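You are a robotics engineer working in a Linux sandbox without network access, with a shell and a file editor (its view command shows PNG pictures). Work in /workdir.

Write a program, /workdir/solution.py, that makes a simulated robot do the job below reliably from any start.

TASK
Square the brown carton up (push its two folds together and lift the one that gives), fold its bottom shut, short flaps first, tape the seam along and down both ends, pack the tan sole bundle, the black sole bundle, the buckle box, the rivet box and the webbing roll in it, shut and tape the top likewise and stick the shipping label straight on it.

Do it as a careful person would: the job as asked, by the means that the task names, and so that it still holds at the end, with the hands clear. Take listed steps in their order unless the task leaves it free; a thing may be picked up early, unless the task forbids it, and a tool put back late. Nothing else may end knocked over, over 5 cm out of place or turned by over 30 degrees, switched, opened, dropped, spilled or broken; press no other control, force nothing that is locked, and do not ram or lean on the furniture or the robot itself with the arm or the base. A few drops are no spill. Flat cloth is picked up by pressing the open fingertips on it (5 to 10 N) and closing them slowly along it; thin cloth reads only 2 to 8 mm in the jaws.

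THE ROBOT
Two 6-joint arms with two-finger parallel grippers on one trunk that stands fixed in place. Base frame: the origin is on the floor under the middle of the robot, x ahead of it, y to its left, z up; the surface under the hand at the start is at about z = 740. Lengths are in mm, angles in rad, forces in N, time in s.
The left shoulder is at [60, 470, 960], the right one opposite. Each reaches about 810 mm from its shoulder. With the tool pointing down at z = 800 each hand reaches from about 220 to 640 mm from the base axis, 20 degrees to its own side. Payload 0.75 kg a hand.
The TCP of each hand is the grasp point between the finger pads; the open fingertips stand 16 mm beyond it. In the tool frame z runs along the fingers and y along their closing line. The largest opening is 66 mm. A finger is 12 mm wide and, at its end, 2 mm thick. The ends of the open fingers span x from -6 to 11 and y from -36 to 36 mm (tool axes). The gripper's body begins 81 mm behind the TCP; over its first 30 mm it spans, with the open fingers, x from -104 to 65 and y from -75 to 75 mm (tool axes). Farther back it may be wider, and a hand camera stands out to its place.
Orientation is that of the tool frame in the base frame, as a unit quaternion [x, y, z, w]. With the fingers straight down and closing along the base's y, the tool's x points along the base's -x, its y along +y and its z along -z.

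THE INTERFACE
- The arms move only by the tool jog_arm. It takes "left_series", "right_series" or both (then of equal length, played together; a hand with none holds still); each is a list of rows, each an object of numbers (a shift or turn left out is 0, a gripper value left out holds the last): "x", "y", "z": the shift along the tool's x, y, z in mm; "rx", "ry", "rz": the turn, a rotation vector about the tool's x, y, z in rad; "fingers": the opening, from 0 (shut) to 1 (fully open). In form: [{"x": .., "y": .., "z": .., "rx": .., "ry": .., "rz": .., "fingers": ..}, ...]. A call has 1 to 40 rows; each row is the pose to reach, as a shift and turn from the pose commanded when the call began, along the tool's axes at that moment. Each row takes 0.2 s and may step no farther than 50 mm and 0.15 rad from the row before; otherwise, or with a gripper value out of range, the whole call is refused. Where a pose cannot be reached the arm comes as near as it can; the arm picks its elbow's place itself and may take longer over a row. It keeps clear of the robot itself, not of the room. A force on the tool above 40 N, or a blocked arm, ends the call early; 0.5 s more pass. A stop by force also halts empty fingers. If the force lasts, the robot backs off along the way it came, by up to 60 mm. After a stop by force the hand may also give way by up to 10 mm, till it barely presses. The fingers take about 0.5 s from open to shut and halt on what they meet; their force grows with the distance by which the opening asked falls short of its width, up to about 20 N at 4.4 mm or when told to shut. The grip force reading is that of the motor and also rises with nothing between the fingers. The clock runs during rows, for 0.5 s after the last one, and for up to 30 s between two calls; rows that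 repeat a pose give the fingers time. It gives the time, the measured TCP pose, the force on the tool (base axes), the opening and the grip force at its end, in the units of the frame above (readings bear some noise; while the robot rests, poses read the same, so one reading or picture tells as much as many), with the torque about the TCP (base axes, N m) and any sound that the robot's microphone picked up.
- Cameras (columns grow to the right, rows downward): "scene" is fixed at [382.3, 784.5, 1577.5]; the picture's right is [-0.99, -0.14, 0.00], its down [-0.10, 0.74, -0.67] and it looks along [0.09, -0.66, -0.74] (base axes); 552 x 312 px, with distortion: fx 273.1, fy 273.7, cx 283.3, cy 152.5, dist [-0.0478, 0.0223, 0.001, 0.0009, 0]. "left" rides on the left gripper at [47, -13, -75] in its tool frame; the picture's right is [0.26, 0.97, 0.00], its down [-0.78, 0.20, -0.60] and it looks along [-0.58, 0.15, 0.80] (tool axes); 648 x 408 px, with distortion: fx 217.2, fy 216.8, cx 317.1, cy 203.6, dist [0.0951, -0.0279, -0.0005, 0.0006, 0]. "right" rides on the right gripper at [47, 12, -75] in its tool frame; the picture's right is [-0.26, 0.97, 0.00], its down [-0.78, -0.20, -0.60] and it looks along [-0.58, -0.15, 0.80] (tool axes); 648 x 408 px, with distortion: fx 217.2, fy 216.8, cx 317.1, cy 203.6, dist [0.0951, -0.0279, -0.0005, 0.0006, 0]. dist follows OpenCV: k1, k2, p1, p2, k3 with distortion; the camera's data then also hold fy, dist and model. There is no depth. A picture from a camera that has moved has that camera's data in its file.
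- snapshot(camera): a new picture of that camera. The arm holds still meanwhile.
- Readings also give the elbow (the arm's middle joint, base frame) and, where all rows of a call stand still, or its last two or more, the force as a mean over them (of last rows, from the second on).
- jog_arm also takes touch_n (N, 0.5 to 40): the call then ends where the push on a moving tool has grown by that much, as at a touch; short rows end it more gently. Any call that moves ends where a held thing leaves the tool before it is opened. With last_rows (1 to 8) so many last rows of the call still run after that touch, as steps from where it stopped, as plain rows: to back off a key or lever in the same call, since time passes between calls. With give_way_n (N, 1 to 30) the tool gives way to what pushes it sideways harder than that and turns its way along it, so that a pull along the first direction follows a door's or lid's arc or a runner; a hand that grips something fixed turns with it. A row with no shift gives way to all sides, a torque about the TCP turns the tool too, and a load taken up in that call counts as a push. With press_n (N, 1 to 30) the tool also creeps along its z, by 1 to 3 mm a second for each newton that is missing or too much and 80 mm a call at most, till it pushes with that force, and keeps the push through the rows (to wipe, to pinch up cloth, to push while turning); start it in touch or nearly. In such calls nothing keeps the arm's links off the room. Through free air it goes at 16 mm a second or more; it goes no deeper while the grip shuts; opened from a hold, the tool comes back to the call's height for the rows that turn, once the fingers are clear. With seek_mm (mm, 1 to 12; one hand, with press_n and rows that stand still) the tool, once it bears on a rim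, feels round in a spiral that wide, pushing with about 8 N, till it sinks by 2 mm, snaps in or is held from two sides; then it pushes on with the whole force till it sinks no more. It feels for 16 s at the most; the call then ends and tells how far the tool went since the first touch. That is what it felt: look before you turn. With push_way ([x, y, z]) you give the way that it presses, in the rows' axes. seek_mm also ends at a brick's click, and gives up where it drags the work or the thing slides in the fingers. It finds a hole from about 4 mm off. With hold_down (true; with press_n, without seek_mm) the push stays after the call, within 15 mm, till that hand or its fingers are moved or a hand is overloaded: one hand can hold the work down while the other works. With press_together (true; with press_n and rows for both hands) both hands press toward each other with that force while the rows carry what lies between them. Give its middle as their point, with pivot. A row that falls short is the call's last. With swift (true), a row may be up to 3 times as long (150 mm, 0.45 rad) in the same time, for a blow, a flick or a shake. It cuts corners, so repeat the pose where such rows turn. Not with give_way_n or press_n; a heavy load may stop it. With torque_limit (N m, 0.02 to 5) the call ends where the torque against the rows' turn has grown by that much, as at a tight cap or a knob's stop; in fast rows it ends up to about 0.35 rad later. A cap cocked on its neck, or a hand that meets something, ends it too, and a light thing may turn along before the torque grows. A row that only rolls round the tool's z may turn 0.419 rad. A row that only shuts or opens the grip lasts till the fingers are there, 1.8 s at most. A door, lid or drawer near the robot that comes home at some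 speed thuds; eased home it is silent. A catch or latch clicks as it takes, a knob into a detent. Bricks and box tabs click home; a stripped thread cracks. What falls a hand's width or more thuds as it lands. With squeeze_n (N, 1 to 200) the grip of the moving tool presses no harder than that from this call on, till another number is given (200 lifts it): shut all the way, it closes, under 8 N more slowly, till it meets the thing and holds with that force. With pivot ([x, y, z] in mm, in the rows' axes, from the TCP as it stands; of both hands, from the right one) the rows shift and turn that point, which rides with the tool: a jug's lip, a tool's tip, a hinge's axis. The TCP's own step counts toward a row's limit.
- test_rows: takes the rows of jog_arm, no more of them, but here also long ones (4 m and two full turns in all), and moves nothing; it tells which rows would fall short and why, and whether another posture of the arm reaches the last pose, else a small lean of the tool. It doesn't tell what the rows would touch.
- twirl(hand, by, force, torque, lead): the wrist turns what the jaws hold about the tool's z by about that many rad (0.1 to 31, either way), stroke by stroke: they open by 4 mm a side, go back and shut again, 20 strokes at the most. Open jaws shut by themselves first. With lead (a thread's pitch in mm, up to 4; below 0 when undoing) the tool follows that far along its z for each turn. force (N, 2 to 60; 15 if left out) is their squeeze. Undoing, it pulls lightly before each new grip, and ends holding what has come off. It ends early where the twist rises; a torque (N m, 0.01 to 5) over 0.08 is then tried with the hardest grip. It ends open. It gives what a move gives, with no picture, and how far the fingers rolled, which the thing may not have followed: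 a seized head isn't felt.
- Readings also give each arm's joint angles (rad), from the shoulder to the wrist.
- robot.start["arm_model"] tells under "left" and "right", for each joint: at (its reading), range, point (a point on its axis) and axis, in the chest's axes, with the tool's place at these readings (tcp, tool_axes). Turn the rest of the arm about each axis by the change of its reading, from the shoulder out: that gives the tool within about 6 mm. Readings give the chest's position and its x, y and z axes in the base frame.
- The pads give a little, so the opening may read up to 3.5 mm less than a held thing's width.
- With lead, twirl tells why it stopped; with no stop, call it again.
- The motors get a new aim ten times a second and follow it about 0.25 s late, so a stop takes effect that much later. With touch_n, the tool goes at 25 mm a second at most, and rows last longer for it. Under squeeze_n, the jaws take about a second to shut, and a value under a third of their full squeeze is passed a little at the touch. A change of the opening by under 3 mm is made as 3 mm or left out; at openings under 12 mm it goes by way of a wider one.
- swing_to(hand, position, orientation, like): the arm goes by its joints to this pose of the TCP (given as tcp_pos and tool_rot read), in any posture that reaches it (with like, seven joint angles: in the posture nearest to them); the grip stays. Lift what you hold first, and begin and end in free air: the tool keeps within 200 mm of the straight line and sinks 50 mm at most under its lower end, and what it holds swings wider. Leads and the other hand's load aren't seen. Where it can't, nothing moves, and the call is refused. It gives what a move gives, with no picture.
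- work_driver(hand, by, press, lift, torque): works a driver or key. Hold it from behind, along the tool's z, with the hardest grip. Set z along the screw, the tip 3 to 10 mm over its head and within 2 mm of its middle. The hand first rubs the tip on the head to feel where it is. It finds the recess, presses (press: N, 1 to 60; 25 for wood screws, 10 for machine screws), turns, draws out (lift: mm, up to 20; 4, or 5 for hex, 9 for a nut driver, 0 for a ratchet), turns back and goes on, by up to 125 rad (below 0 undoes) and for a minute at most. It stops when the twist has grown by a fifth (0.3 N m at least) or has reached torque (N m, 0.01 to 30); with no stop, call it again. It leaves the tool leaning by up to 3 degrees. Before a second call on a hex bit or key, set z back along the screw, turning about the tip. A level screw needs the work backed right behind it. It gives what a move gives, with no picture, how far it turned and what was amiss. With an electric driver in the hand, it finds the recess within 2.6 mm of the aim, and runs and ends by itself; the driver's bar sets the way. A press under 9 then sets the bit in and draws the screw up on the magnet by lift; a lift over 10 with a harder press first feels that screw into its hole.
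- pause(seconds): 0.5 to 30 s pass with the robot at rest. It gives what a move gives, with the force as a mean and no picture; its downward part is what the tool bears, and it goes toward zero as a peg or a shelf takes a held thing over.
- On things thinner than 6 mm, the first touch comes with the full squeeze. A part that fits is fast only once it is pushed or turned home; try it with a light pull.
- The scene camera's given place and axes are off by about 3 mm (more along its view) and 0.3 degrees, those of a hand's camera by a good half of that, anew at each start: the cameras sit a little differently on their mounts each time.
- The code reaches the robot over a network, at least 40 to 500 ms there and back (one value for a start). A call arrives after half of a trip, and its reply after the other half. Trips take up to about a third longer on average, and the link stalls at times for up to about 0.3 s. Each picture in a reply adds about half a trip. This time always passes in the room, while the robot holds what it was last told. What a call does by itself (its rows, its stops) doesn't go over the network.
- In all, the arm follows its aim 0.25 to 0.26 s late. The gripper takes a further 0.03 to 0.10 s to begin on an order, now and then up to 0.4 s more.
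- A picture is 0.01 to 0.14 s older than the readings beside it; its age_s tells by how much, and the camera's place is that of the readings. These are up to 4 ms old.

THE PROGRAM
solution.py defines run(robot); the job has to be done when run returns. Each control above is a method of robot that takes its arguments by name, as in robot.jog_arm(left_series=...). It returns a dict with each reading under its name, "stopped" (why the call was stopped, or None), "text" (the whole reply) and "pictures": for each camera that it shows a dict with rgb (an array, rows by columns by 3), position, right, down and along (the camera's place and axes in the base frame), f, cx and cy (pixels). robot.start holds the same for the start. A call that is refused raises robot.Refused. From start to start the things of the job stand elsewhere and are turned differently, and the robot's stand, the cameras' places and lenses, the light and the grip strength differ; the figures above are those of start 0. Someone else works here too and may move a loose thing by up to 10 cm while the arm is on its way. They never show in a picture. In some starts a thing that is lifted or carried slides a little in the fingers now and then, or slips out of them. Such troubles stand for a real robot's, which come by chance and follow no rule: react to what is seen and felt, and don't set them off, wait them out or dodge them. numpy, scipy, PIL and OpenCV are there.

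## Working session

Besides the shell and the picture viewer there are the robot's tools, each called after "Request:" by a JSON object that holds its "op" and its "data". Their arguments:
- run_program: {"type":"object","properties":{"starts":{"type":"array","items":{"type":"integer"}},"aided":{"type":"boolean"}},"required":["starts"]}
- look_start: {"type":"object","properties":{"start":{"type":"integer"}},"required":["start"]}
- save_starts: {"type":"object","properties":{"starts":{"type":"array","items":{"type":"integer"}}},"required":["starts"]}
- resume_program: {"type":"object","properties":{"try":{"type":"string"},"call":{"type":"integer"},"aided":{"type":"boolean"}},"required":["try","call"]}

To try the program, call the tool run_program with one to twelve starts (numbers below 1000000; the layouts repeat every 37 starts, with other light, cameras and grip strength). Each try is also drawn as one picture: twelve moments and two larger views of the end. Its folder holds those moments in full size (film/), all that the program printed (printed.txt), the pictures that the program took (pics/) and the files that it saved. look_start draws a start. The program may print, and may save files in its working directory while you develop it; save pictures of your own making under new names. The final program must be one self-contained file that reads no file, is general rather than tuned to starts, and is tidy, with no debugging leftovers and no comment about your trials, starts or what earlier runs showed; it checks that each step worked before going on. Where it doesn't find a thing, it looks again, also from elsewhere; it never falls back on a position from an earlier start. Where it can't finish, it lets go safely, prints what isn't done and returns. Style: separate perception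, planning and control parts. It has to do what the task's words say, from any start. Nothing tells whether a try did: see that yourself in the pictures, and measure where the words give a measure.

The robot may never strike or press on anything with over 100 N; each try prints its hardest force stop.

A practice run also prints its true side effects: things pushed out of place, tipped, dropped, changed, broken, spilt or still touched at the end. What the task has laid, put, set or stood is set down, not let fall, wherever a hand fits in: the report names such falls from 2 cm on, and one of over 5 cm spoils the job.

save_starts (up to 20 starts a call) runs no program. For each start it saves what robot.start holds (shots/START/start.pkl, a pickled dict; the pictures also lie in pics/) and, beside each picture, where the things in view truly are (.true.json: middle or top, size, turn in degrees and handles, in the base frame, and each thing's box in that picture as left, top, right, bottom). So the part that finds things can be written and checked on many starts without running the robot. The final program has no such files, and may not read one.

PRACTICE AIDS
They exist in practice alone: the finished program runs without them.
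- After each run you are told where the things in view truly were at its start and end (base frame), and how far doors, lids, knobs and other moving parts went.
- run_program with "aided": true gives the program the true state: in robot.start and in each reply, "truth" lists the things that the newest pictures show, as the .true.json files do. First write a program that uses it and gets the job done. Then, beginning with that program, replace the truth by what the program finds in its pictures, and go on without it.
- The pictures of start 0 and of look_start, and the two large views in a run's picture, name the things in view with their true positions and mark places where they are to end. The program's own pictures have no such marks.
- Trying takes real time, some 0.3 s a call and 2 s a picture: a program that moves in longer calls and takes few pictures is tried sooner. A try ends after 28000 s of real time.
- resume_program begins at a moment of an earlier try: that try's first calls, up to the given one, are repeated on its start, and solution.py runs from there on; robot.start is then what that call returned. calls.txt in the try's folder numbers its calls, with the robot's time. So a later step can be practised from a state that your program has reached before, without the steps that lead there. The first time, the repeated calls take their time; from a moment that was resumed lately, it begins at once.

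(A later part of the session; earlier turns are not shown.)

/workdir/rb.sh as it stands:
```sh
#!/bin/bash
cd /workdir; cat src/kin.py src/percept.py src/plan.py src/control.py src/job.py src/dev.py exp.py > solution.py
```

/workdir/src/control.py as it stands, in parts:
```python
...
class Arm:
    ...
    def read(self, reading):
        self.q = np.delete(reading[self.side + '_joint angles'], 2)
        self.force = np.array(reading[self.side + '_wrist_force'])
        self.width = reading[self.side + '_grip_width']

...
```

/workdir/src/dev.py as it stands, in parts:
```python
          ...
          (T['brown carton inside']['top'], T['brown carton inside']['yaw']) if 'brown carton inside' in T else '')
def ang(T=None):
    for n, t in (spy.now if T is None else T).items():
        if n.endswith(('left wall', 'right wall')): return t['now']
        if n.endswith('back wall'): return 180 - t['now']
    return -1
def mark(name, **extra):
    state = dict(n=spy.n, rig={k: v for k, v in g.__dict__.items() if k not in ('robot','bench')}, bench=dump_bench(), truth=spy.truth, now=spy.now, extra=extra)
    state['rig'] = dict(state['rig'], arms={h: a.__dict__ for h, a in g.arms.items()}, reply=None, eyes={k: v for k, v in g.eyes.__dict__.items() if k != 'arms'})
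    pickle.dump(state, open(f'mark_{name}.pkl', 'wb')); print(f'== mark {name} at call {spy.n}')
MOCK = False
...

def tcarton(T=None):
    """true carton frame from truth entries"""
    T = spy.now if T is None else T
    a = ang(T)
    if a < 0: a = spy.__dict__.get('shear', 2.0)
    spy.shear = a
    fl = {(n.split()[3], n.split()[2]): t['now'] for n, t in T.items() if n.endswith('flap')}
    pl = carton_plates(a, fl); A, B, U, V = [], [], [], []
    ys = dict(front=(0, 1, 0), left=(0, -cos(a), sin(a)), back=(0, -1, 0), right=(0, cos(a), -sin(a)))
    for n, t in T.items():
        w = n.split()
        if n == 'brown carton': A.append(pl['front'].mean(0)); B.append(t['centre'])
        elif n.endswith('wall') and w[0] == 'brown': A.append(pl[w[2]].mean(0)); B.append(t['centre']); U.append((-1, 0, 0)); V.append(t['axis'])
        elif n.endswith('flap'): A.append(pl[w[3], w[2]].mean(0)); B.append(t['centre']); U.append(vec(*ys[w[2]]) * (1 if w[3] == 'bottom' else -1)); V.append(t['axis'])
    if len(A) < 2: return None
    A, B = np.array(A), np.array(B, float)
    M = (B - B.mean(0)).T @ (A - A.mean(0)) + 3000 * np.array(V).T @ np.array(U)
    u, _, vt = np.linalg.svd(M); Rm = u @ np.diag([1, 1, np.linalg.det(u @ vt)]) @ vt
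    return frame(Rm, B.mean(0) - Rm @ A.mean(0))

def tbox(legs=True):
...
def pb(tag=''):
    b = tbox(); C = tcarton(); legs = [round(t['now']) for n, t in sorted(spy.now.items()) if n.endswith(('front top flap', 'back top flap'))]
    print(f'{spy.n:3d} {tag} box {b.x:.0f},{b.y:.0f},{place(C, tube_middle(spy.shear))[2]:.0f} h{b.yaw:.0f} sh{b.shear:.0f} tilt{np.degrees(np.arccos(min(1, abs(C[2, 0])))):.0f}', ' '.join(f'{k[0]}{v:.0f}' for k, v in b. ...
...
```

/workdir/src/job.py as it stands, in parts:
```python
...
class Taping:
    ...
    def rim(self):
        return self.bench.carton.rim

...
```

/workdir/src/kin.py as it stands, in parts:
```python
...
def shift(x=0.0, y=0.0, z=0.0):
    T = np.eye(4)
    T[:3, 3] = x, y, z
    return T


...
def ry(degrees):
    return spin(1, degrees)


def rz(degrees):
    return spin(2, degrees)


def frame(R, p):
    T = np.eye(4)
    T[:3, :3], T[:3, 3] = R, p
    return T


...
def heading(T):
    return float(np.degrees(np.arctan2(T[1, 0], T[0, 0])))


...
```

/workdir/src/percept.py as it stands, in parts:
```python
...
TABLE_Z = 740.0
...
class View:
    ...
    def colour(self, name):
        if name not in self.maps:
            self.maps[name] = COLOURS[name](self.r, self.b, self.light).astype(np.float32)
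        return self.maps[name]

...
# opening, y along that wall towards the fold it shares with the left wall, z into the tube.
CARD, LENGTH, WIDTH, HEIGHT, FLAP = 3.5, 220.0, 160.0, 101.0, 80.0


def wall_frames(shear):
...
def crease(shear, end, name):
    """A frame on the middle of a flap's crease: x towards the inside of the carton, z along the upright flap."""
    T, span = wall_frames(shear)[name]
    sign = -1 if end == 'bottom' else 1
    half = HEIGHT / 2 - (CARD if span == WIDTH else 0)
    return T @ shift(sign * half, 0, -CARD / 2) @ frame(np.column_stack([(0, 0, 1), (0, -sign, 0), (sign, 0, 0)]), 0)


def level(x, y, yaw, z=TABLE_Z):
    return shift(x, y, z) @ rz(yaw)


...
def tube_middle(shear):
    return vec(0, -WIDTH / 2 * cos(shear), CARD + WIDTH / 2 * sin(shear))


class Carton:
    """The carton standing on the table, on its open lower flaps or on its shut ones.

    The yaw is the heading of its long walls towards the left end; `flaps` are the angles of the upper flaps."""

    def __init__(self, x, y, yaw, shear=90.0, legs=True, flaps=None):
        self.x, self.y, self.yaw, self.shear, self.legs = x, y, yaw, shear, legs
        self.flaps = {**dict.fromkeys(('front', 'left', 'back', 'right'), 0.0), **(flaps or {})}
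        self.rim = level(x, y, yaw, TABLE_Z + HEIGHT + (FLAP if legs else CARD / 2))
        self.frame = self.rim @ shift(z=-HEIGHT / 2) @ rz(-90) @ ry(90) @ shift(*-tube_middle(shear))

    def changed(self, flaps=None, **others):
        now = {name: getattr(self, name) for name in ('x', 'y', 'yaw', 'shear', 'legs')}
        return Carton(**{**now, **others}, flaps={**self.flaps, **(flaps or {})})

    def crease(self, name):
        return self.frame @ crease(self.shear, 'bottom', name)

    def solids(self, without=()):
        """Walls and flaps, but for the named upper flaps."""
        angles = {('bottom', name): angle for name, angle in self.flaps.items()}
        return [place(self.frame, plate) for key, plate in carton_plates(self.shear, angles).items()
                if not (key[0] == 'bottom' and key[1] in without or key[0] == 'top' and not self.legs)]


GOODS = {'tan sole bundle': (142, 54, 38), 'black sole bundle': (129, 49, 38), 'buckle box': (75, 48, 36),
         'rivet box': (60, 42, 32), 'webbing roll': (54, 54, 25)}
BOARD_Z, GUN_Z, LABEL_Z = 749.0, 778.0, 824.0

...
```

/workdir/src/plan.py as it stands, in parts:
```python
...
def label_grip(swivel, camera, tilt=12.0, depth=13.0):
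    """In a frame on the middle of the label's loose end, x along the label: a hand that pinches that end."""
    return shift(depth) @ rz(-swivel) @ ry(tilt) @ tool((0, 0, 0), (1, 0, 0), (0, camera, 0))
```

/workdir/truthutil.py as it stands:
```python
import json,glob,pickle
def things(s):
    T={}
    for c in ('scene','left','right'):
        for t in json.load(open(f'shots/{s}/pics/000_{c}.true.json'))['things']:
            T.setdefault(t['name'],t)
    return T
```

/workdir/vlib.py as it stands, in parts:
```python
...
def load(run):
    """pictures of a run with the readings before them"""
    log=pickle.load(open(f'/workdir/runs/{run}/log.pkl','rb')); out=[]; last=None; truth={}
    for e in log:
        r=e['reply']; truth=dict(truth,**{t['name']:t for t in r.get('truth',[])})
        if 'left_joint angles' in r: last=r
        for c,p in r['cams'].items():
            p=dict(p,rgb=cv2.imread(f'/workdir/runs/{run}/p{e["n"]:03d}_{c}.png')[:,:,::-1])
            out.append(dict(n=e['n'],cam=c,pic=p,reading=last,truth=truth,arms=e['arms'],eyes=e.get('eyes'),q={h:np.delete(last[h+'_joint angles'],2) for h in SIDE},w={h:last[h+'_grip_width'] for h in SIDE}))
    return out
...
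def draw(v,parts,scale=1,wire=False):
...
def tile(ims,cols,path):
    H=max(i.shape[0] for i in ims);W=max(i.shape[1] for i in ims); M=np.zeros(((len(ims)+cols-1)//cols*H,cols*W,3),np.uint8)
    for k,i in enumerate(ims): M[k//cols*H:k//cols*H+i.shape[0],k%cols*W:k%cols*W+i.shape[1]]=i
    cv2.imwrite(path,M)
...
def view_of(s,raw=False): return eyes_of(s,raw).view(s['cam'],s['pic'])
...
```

View /workdir/v/m.png

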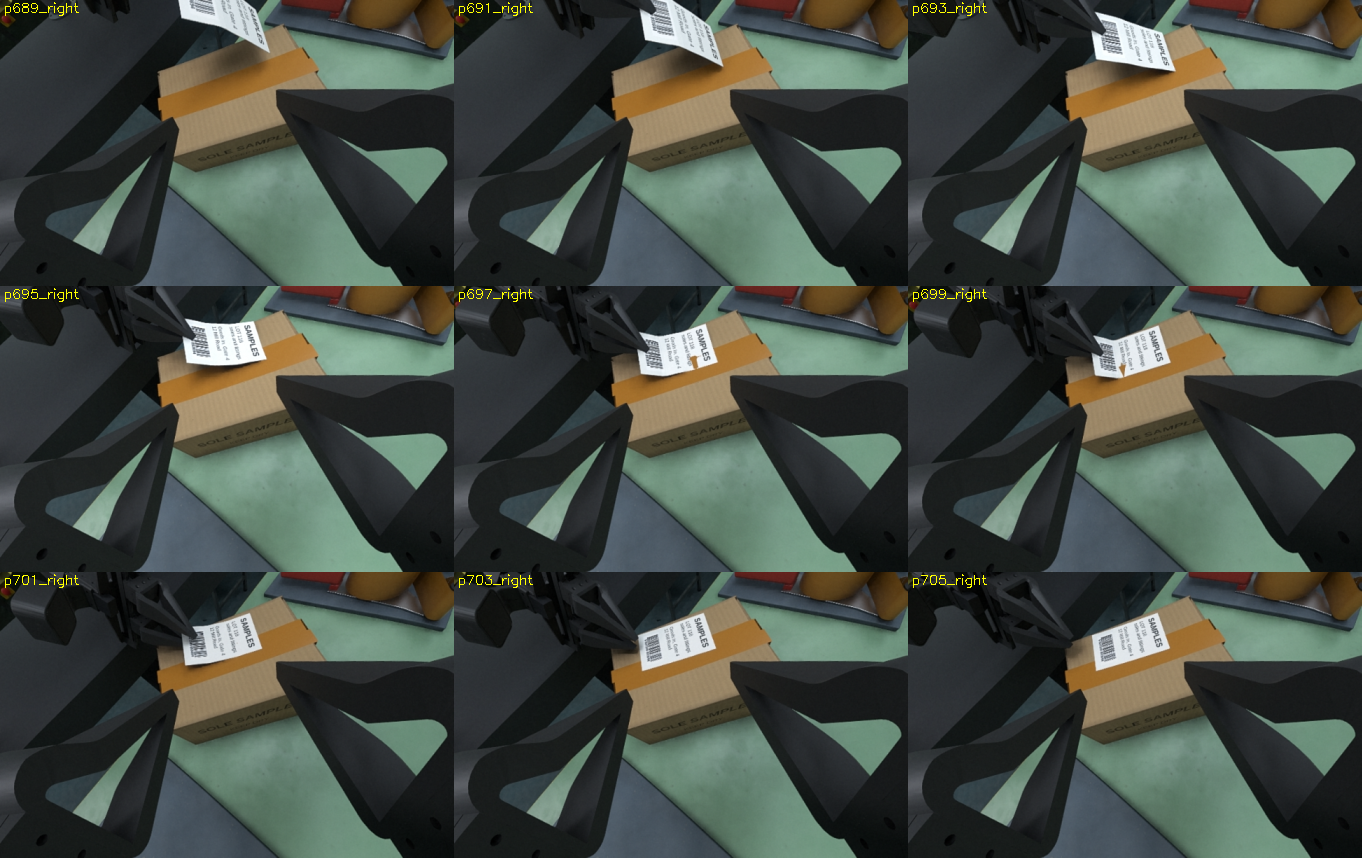

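```bash
cd /workdir
ls runs | grep -v _start1$ | tr '\n' ' '; cat lay.py; python3 - <<'E'
import truthutil
for s in range(37):
    T=truthutil.things(s)
    f=lambda n: (f"{T[n]['centre'][0]:.0f},{T[n]['centre'][1]:.0f},{T[n]['yaw']:.0f}" if n in T else '-')
    print(s,*[f(n) for n in ('sample board','tan sole bundle','black sole bundle','buckle box','rivet box','webbing roll','tape and label board','red tape gun','shipping label')],sep=' | ')
E
```

```text
004_start0 005_start0 006_start0 008_start2 016_start2 016_start3 from vlib import *
import truthutil
for s in range(37):
    T=truthutil.things(s); d=pickle.load(open(f'shots/{s}/start.pkl','rb'))
    def c(n): return np.array(T[n]['centre'][:2]) if n in T else None
    yaw=T['brown carton inside']['yaw']+90; top=np.array(T['brown carton inside']['top'])
    mid=place(shift(*top)@rz(yaw),(45,-80,0))[:2]
    f=lambda n:(f"{c(n)[0]:.0f},{c(n)[1]:.0f},{T[n]['yaw']:.0f}" if n in T else '-')
    print(s,f'C {mid[0]:.0f},{mid[1]:.0f},{yaw:.0f}','tan',f('tan sole bundle'),'roll',f('webbing roll'),'gun',f('red tape gun'),'lab',f('shipping label'),'cam',(d['pictures']['scene']['position']/10).round().astype(int))
0 | - | 565,-374,83 | 580,-285,83 | 411,-356,76 | 424,-279,76 | 453,-200,80 | - | 455,356,-2 | 532,503,-92
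1 | 470,-325,-90 | 405,-250,-87 | 405,-340,-87 | 560,-242,-94 | 560,-320,-94 | 545,-403,-90 | - | - | 525,460,-90
2 | 469,-318,-88 | 402,-246,-85 | 405,-335,-85 | 556,-232,-92 | 559,-310,-92 | 547,-394,-88 | - | 438,310,-4 | 519,455,-94
3 | - | 402,-287,-89 | 398,-377,-89 | 557,-286,-96 | 554,-364,-96 | 535,-446,-92 | - | - | 525,410,-90
4 | 524,-302,-88 | 456,-230,-85 | 460,-320,-85 | 611,-216,-92 | 614,-294,-92 | 602,-377,-88 | - | 494,308,-2 | 571,454,-92
5 | 479,-373,-103 | 433,-285,-100 | 412,-373,-100 | 585,-313,-107 | 567,-389,-107 | 534,-466,-103 | - | - | 525,410,-90
6 | 453,-313,-94 | 393,-234,-91 | 387,-324,-91 | 548,-236,-98 | 543,-314,-98 | 523,-396,-94 | - | - | 494,457,-92
7 | - | 364,-173,-88 | 363,-263,-88 | 519,-167,-95 | 518,-245,-95 | 503,-328,-91 | - | 454,360,0 | 525,510,-90
8 | - | 493,-246,-94 | 482,-335,-94 | 648,-257,-101 | 639,-334,-101 | 614,-415,-97 | - | 507,312,-1 | 582,460,-91
9 | - | 438,-178,-95 | 426,-267,-95 | 592,-191,-102 | 582,-268,-102 | 556,-348,-98 | 460,435,-90 | 454,360,0 | 525,510,-90
10 | - | 428,-230,-96 | 414,-319,-96 | 582,-246,-103 | 570,-323,-103 | 543,-403,-99 | - | - | 516,463,-87
11 | 446,-312,-94 | 387,-232,-91 | 380,-322,-91 | 542,-235,-98 | 536,-313,-98 | 516,-395,-94 | - | - | 490,457,-91
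12 | 458,-388,-69 | 370,-340,-66 | 403,-425,-66 | 512,-278,-73 | 540,-351,-73 | 556,-434,-69 | - | - | 493,410,-88
13 | 468,-360,-82 | 393,-295,-79 | 405,-384,-79 | 545,-266,-86 | 556,-343,-86 | 553,-427,-82 | - | 455,262,-2 | 532,409,-92
14 | - | 403,-127,-87 | 403,-217,-87 | 558,-120,-94 | 558,-198,-94 | 542,-281,-90 | - | 473,408,-2 | 550,555,-92
15 | 429,-315,-81 | 352,-251,-78 | 367,-340,-78 | 504,-218,-85 | 517,-295,-85 | 515,-379,-81 | - | - | 495,457,-90
16 | - | 471,-191,-80 | 482,-280,-80 | 624,-163,-87 | 634,-241,-87 | 629,-325,-83 | - | 504,360,0 | 575,510,-90
17 | - | 491,-268,-91 | 486,-358,-91 | 646,-270,-98 | 642,-348,-98 | 621,-430,-94 | - | 493,257,1 | 561,408,-89
18 | - | 514,-185,-93 | 504,-274,-93 | 669,-194,-100 | 661,-272,-100 | 637,-353,-96 | - | 553,361,0 | 625,510,-90
19 | 415,-399,-86 | 345,-328,-83 | 351,-418,-83 | 499,-310,-90 | 504,-388,-90 | 495,-472,-86 | - | 411,206,-1 | 485,354,-91
20 | - | 359,-280,-82 | 367,-369,-82 | 513,-259,-89 | 519,-336,-89 | 512,-420,-85 | - | 427,262,-2 | 503,410,-92
21 | 500,-303,-81 | 424,-239,-78 | 439,-328,-78 | 576,-206,-85 | 588,-283,-85 | 587,-367,-81 | - | - | 526,506,-89
22 | 463,-383,-7 | 381,-439,-4 | 470,-449,-4 | 391,-284,-11 | 469,-293,-11 | 549,-317,-7 | - | - | 575,410,-90
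23 | 470,-274,-90 | 405,-199,-87 | 405,-289,-87 | 560,-191,-94 | 560,-269,-94 | 545,-352,-90 | - | 454,360,0 | 525,510,-90
24 | 544,-371,-86 | 475,-300,-83 | 481,-390,-83 | 629,-282,-90 | 634,-360,-90 | 625,-444,-86 | - | 504,260,0 | 575,410,-90
25 | 463,-314,-86 | 393,-244,-83 | 400,-334,-83 | 547,-224,-90 | 553,-302,-90 | 544,-386,-86 | - | - | 521,457,-91
26 | - | 446,-253,-74 | 466,-340,-74 | 595,-211,-81 | 612,-287,-81 | 616,-371,-77 | - | 504,310,0 | 575,460,-90
27 | 533,-327,-98 | 479,-243,-95 | 466,-332,-95 | 633,-257,-102 | 622,-334,-102 | 596,-414,-98 | - | - | 595,449,-96
28 | - | 426,-172,-84 | 431,-262,-84 | 581,-157,-91 | 585,-234,-91 | 574,-318,-87 | 457,431,-86 | 455,356,4 | 517,510,-86
29 | 485,-292,-89 | 419,-218,-86 | 420,-308,-86 | 574,-208,-93 | 575,-286,-93 | 561,-369,-89 | - | - | 525,460,-90
30 | 464,-415,-94 | 404,-336,-91 | 398,-426,-91 | 559,-338,-98 | 554,-416,-98 | 533,-498,-94 | - | 454,210,0 | 525,360,-90
31 | - | 357,-346,-87 | 357,-436,-87 | 512,-339,-94 | 512,-417,-94 | 497,-500,-90 | - | 419,209,2 | 486,360,-88
32 | 470,-425,-90 | 405,-350,-87 | 405,-440,-87 | 560,-342,-94 | 560,-420,-94 | 545,-503,-90 | - | 454,210,0 | 525,360,-90
33 | - | 408,-193,-87 | 409,-283,-87 | 563,-184,-94 | 564,-262,-94 | - | - | 490,360,5 | 549,515,-85
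34 | 451,-354,-90 | 387,-279,-87 | 386,-369,-87 | 542,-272,-94 | 541,-350,-94 | 526,-433,-90 | - | 417,257,-2 | 493,405,-92
35 | 472,-401,-88 | 405,-327,-85 | 407,-417,-85 | 560,-315,-92 | 562,-393,-92 | 549,-477,-88 | - | - | 525,360,-90
36 | - | 427,-234,-79 | 439,-323,-79 | 579,-204,-86 | 590,-281,-86 | 587,-366,-82 | - | 457,312,-5 | 541,454,-95
```

```bash
cd /workdir && python3 - <<'E'
s=open('src/percept.py').read()
a=s.index('class Carton:'); b=s.index('    def crease(self, name):')
s=s[:a]+'''class Carton:
    """The carton standing on the table, on its open lower flaps or on its shut ones.

    The yaw is the heading of its long walls towards the left end; `flaps` are the angles of the upper flaps."""

    def __init__(self, x, y, yaw, shear=90.0, legs=True, flaps=None):
        self.x, self.y, self.yaw, self.shear, self.legs = x, y, yaw, shear, legs
        self.flaps = {**dict.fromkeys(WALLS, 0.0), **(flaps or {})}
        self.rim = level(x, y, yaw, TABLE_Z + HEIGHT + (FLAP if legs else CARD / 2))
        self.frame = self.rim @ shift(z=-HEIGHT / 2) @ rz(-90) @ ry(90) @ shift(*-tube_middle(shear))

    def changed(self, flaps=None, **others):
        now = {name: getattr(self, name) for name in ('x', 'y', 'yaw', 'shear', 'legs')}
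        return type(self)(**{**now, **others}, flaps={**self.flaps, **(flaps or {})})

'''+s[b:]
s=s.replace('''

GOODS = {''','''

class Tube(Carton):
    """The carton lying on its front wall, flat or opened; x, y and yaw are those of that wall."""

    def __init__(self, *place_and_shape, **named):
        super().__init__(*place_and_shape, **named)
        self.frame = level(self.x, self.y, self.yaw)


GOODS = {''',1)
s=s.replace("CARD, LENGTH, WIDTH, HEIGHT, FLAP = 3.5, 220.0, 160.0, 101.0, 80.0\n","CARD, LENGTH, WIDTH, HEIGHT, FLAP = 3.5, 220.0, 160.0, 101.0, 80.0\nWALLS = ('front', 'left', 'back', 'right')\n")
open('src/percept.py','w').write(s)
E
cat > tlib.py <<'E'
from vlib import *
import types
_d=open('src/dev.py').read()
spy=types.SimpleNamespace(now={},truth={}); MOCK=False
exec(_d[_d.index('def ang('):_d.index('def mark(')]); exec(_d[_d.index('def tcarton('):_d.index('def pb(')])
def true_carton(s):
    spy.now=s['now']; spy.truth=s['truth']
    if tcarton() is None or ang()<0: return None
    C=tcarton()
    if abs(C[2,0])<0.05 and C[2,2]>.98: return Tube(*C[:2,3],heading(C),ang())
    if abs(C[2,0])>0.995:
        b=tbox()
        if abs(b.frame[2,3]-C[2,3])<4: return b
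E
python3 - <<'E'
s=open('/workdir/vlib.py').read()
s=s.replace("truth=truth,arms","truth=truth,now={t['name']:t for t in r.get('truth',[])},arms")
open('/workdir/vlib.py','w').write(s)
E
cat > t7.py <<'E'
from tlib import *
ims=[]
for run,n in (('034',76),('037',88),('041',None),('046',205),('060',309),('064',443),('065',513),('066',597),('066',593),('066',605),('066',647),('064',None)):
    S=[s for s in load(run+'_start1') if s['arms'] and (n is None and s['cam']!='scene' or s['n']==n)]
    if not S: print('none',run,n); continue
    s=S[-1]; v=view_of(s); c=true_carton(s)
    im=draw(v,[('card',c.solids())] if c else []); m=cv2.cvtColor((v.colour('card')*255).astype(np.uint8),cv2.COLOR_GRAY2BGR)
    im=np.hstack([im,m]); 
    if s['cam']=='scene': im=np.hstack([cv2.resize(a[40:200,170:424],(648,408)) for a in np.hsplit(im,2)])
    ims.append(cv2.resize(im,None,fx=.6,fy=.6,interpolation=cv2.INTER_AREA))
tile(ims,2,'v/m.png')
E
python3 t7.py
```

```text
(no output)
```

View /workdir/v/m.png

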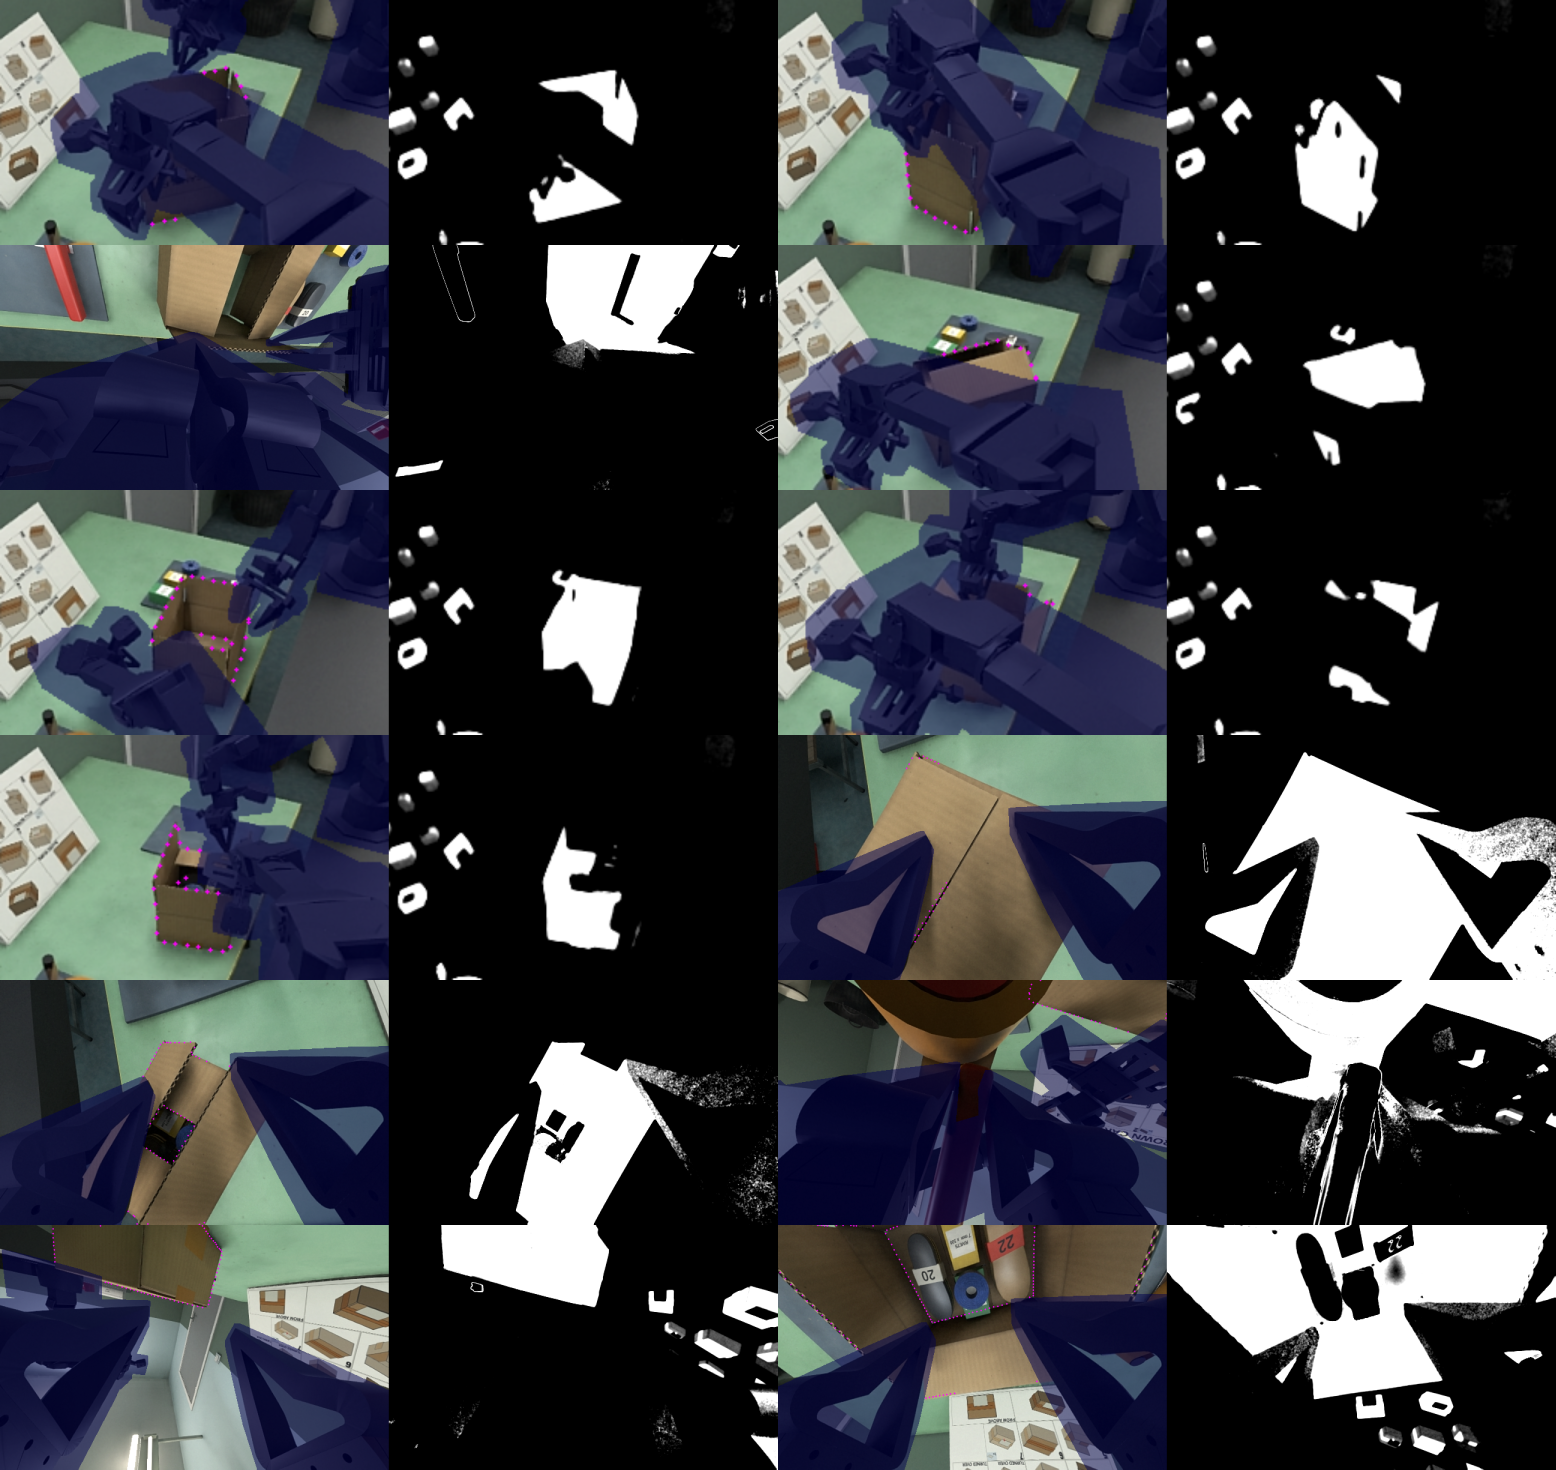

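```bash
cd /workdir && cat > t7.py <<'E'
from tlib import *
ims=[]
S=[s for s in load('063_start1') if s['cam']=='right']
print([s['n'] for s in S])
for s in S[:12]:
    v=view_of(s); ims.append(cv2.resize(draw(v,[]),None,fx=.6,fy=.6,interpolation=cv2.INTER_AREA))
tile(ims,4,'v/m.png')
E
python3 t7.py; python3 lay.py | awk '{print $1,$3,$(NF-2),$(NF-1),$NF}' | tr '\n' ';'
```

```text
[326, 333, 338, 342, 348, 353, 358, 366, 371, 377, 385, 390, 396, 403, 408]
0 401,67,-4 38 78 158];1 440,20,0 14 68 155];2 442,13,7 -5 -83 232];3 440,-27,-9 47 -79 154];4 498,21,2 24 74 148];5 422,-30,-16 18 -111 159];6 428,46,69 14 -96 172];7 410,70,-2 60 89 138];8 422,11,-7 20 103 176];9 485,80,-10 [-41 99 205];10 422,21,3 24 -84 171];11 360,14,-3 28 78 150];12 405,-24,-2 6 68 147];13 422,-18,-3 5 -53 161];14 442,119,-1 44 91 148];15 442,20,7 15 74 149];16 482,68,8 30 79 155];17 474,-21,-6 31 -99 207];18 491,65,-10 37 -88 169];19 369,-76,-1 46 63 155];20 382,-32,3 16 -72 148];21 383,48,-4 [-57 93 202];22 475,-19,-6 32 61 160];23 474,81,5 36 86 146];24 458,-54,3 51 59 166];25 448,19,16 36 82 143];26 473,15,10 26 76 156];27 468,13,-3 35 68 160];28 440,70,0 50 93 137];29 387,32,1 11 -57 155];30 416,-71,4 23 62 154];31 368,-110,1 4 -133 200];32 440,-80,0 16 63 150];33 390,54,-6 6 74 157];34 428,-32,-1 11 -130 199];35 479,-65,-6 21 47 166];36 440,20,0 22 79 144];
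```

View /workdir/v/m.png

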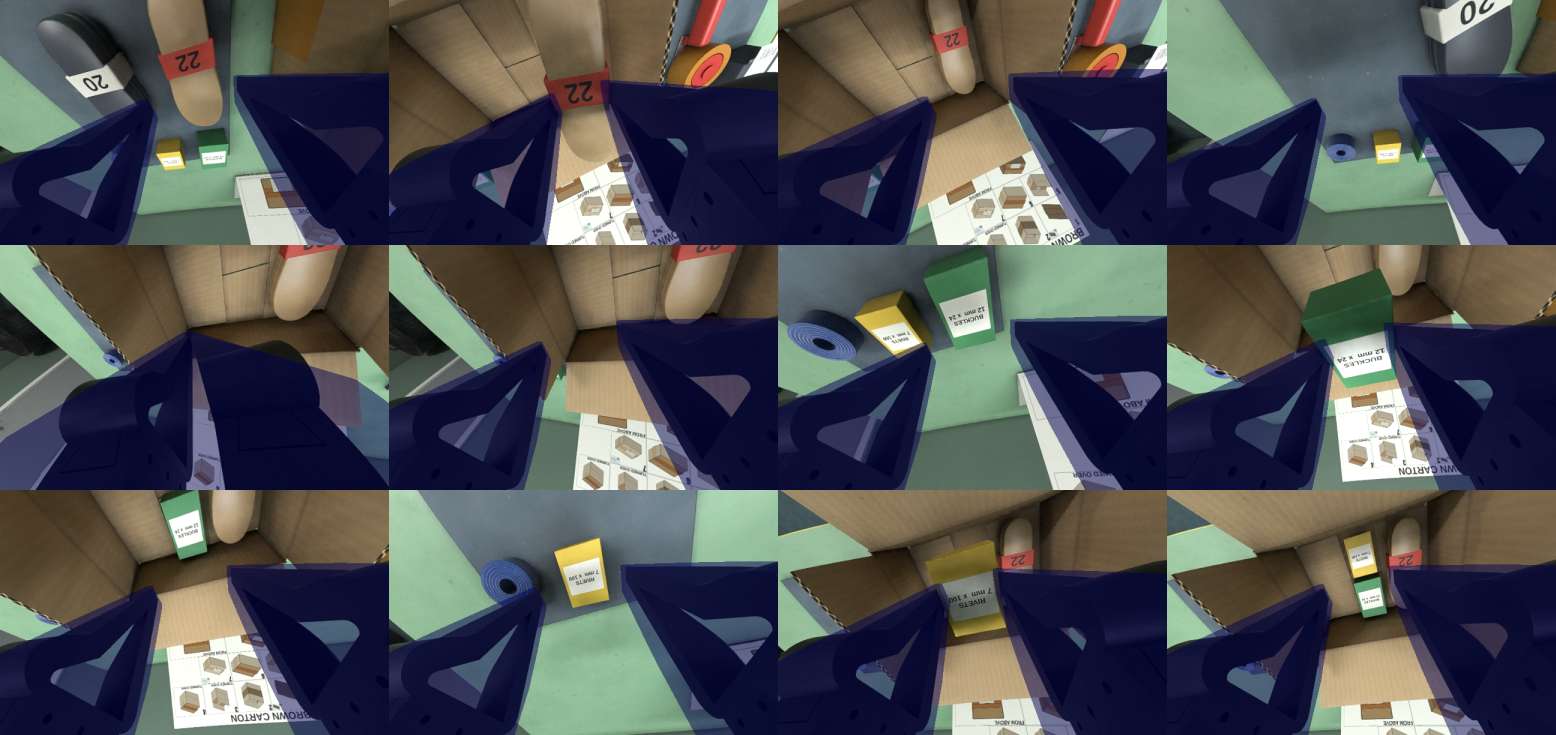

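```bash
cd /workdir; wc -l src/*.py *.py; cat src/kin.py
```

```text
   227 src/control.py
   134 src/dev.py
    94 src/dev0.py
   384 src/job.py
   179 src/kin.py
   495 src/percept.py
   323 src/plan.py
     7 K.py
    14 an1.py
    49 an2.py
    35 an3.py
    16 an4.py
    22 cal1.py
    36 cal2.py
    30 colors.py
    44 design.py
    15 exp.py
     9 jl.py
     9 lay.py
    13 lg.py
     9 lib0.py
    31 mock.py
    17 mont.py
    23 plot.py
  1748 solution.py
     6 t1.py
    16 t2.py
    30 t3.py
    33 t4.py
     7 t5.py
    17 t6.py
     7 t7.py
    13 tlib.py
     7 truthutil.py
    63 vlib.py
  4162 total
import numpy as np
import cv2
from scipy.optimize import least_squares
from scipy.spatial.transform import Rotation

# ======================================================================
# Geometry.  Poses are 4 x 4 matrices in mm; angles are degrees, except joint angles.
# ======================================================================

SIDE = {'left': 1.0, 'right': -1.0}
OTHER = {'left': 'right', 'right': 'left'}
UPPER_ARM, FOREARM, HAND, ELBOW_OFFSET, REACH = 305.8, 300.0, 199.7, 0.1965, 596.0
TIP = 16.0
JOINT_RANGE = np.array([[-3.054, 3.054], [-1.815, 1.221], [0.035, 3.106],
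                        [-3.054, 3.054], [-1.832, 2.199], [-3.054, 3.054]])


class Trouble(Exception):
    """A step cannot be carried out or did not work."""


def vec(*values):
    return np.array(values, float)


def unit(v):
    return np.asarray(v, float) / np.linalg.norm(v)


def cos(degrees):
    return np.cos(np.radians(degrees))


def sin(degrees):
    return np.sin(np.radians(degrees))


def wrap(angle, period=360.0):
    return (angle + period / 2) % period - period / 2


def shift(x=0.0, y=0.0, z=0.0):
    T = np.eye(4)
    T[:3, 3] = x, y, z
    return T


def spin(axis, degrees):
    T = np.eye(4)
    a, b = (axis + 1) % 3, (axis + 2) % 3
    T[a, a] = T[b, b] = cos(degrees)
    T[b, a] = sin(degrees)
    T[a, b] = -T[b, a]
    return T


def rx(degrees):
    return spin(0, degrees)


def ry(degrees):
    return spin(1, degrees)


def rz(degrees):
    return spin(2, degrees)


def frame(R, p):
    T = np.eye(4)
    T[:3, :3], T[:3, 3] = R, p
    return T


def inv(T):
    return frame(T[:3, :3].T, -T[:3, :3].T @ T[:3, 3])


def place(T, points):
    return np.asarray(points, float) @ T[:3, :3].T + T[:3, 3]


def nudge(six):
    """The pose for a shift and a rotation vector."""
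    return frame(cv2.Rodrigues(np.array(six[3:], float))[0], six[:3])


def as_six(T):
    return np.r_[T[:3, 3], Rotation.from_matrix(T[:3, :3]).as_rotvec()]


def heading(T):
    return float(np.degrees(np.arctan2(T[1, 0], T[0, 0])))


def tool(point, fingers, camera, back=TIP):
    """The tool pose with the fingertips at a point, pointing along `fingers`, camera side towards `camera`."""
    z = unit(fingers)
    x = unit(np.asarray(camera, float) - z * np.dot(camera, z))
    return frame(np.column_stack([x, np.cross(z, x), z]), np.asarray(point, float) - back * z)


def tip_of(T):
    return T[:3, 3] + TIP * T[:3, 2]


def shoulder(side):
    return vec(60.0, 470.0 * SIDE[side], 960.0)


def chain(side, q):
    """Frames of the upper arm, forearm, rolled forearm and tool for six joint angles."""
    s, d = -SIDE[side], np.degrees(q)
    upper = shift(*shoulder(side)) @ rz(s * d[0]) @ ry(d[1] + np.degrees(ELBOW_OFFSET))
    fore = upper @ shift(z=UPPER_ARM) @ ry(d[2] - np.degrees(ELBOW_OFFSET))
    wrist = fore @ shift(z=FOREARM) @ rz(s * d[3])
    return upper, fore, wrist, wrist @ ry(d[4]) @ rz(s * d[5]) @ shift(z=HAND)


def forward(side, q):
    return chain(side, q)[3]


def inverse(side, T):
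    """Both wrist solutions (elbow up) for a tool pose; none when it is out of reach."""
    s = -SIDE[side]
    w = T[:3, 3] - T[:3, 2] * HAND - shoulder(side)
    reach = np.linalg.norm(w)
    if not 120 < reach < REACH:
        return []
    c = (reach ** 2 - UPPER_ARM ** 2 - FOREARM ** 2) / (2 * UPPER_ARM * FOREARM)
    bend = np.arccos(c)
    upper = np.arctan2(np.hypot(w[0], w[1]), w[2]) - np.arctan2(FOREARM * np.sin(bend), UPPER_ARM + FOREARM * c)
    waist = np.arctan2(w[1], w[0])
    M = (rz(np.degrees(waist)) @ ry(np.degrees(upper + bend))).T @ frame(T[:3, :3], 0)
    pitch = np.arccos(np.clip(M[2, 2], -1, 1))
    return [vec(s * waist, upper - ELBOW_OFFSET, bend + ELBOW_OFFSET, s * np.arctan2(k * M[1, 2], k * M[0, 2]),
                k * pitch, s * np.arctan2(k * M[2, 1], -k * M[2, 0])) for k in (1, -1)]


def nearest_posture(side, T, q):
    """The joint angles for a pose that follow on from q without a jump, or None."""
    found = [q + wrap(a - q, 2 * np.pi) for a in inverse(side, T)]
    return min(found, key=lambda a: np.abs(a - q).sum()) if found else None


def joint_margin(q):
    return float(min((q - JOINT_RANGE[:, 0]).min(), (JOINT_RANGE[:, 1] - q).min()))


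def posture(side, T):
    """The joint angles for a pose with the wrist bent the usual way."""
    found = inverse(side, T)
    if not found or joint_margin(found[0]) < 0.03:
        raise Trouble(f'the {side} arm cannot reach {np.round(T[:3, 3])}')
    return found[0]


def joint_axes(side, q):
    """Axis and a point of each joint, the link frames, for six joint angles."""
    upper, fore, wrist, hand = links = chain(side, q)
    s = -SIDE[side]
    axes = np.array([vec(0, 0, s), upper[:3, 1], upper[:3, 1], s * fore[:3, 2], wrist[:3, 1], s * hand[:3, 2]])
    return axes, np.array([T[:3, 3] for T in (upper, upper, fore, wrist, wrist, wrist)]), links


def gravity_levers(side, q):
    """For each joint, the gravity torque of a unit lever along the upper arm, forearm, tool z and tool x."""
    axes, _, (upper, fore, _, hand) = joint_axes(side, q)
    along = np.array([upper[:3, 2], fore[:3, 2], hand[:3, 2], hand[:3, 0]])
    levers = axes @ np.cross(along, vec(0, 0, -1)).T
    levers[2:, 0] = levers[3:, 1] = 0
    return levers


def between(A, B, share, about=TIP):
    """A pose part of the way from A to B, with the point `about` mm beyond the TCP going straight."""
    A, B = A @ shift(z=about), B @ shift(z=about)
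    return A @ nudge(as_six(inv(A) @ B) * share) @ shift(z=-about)
```

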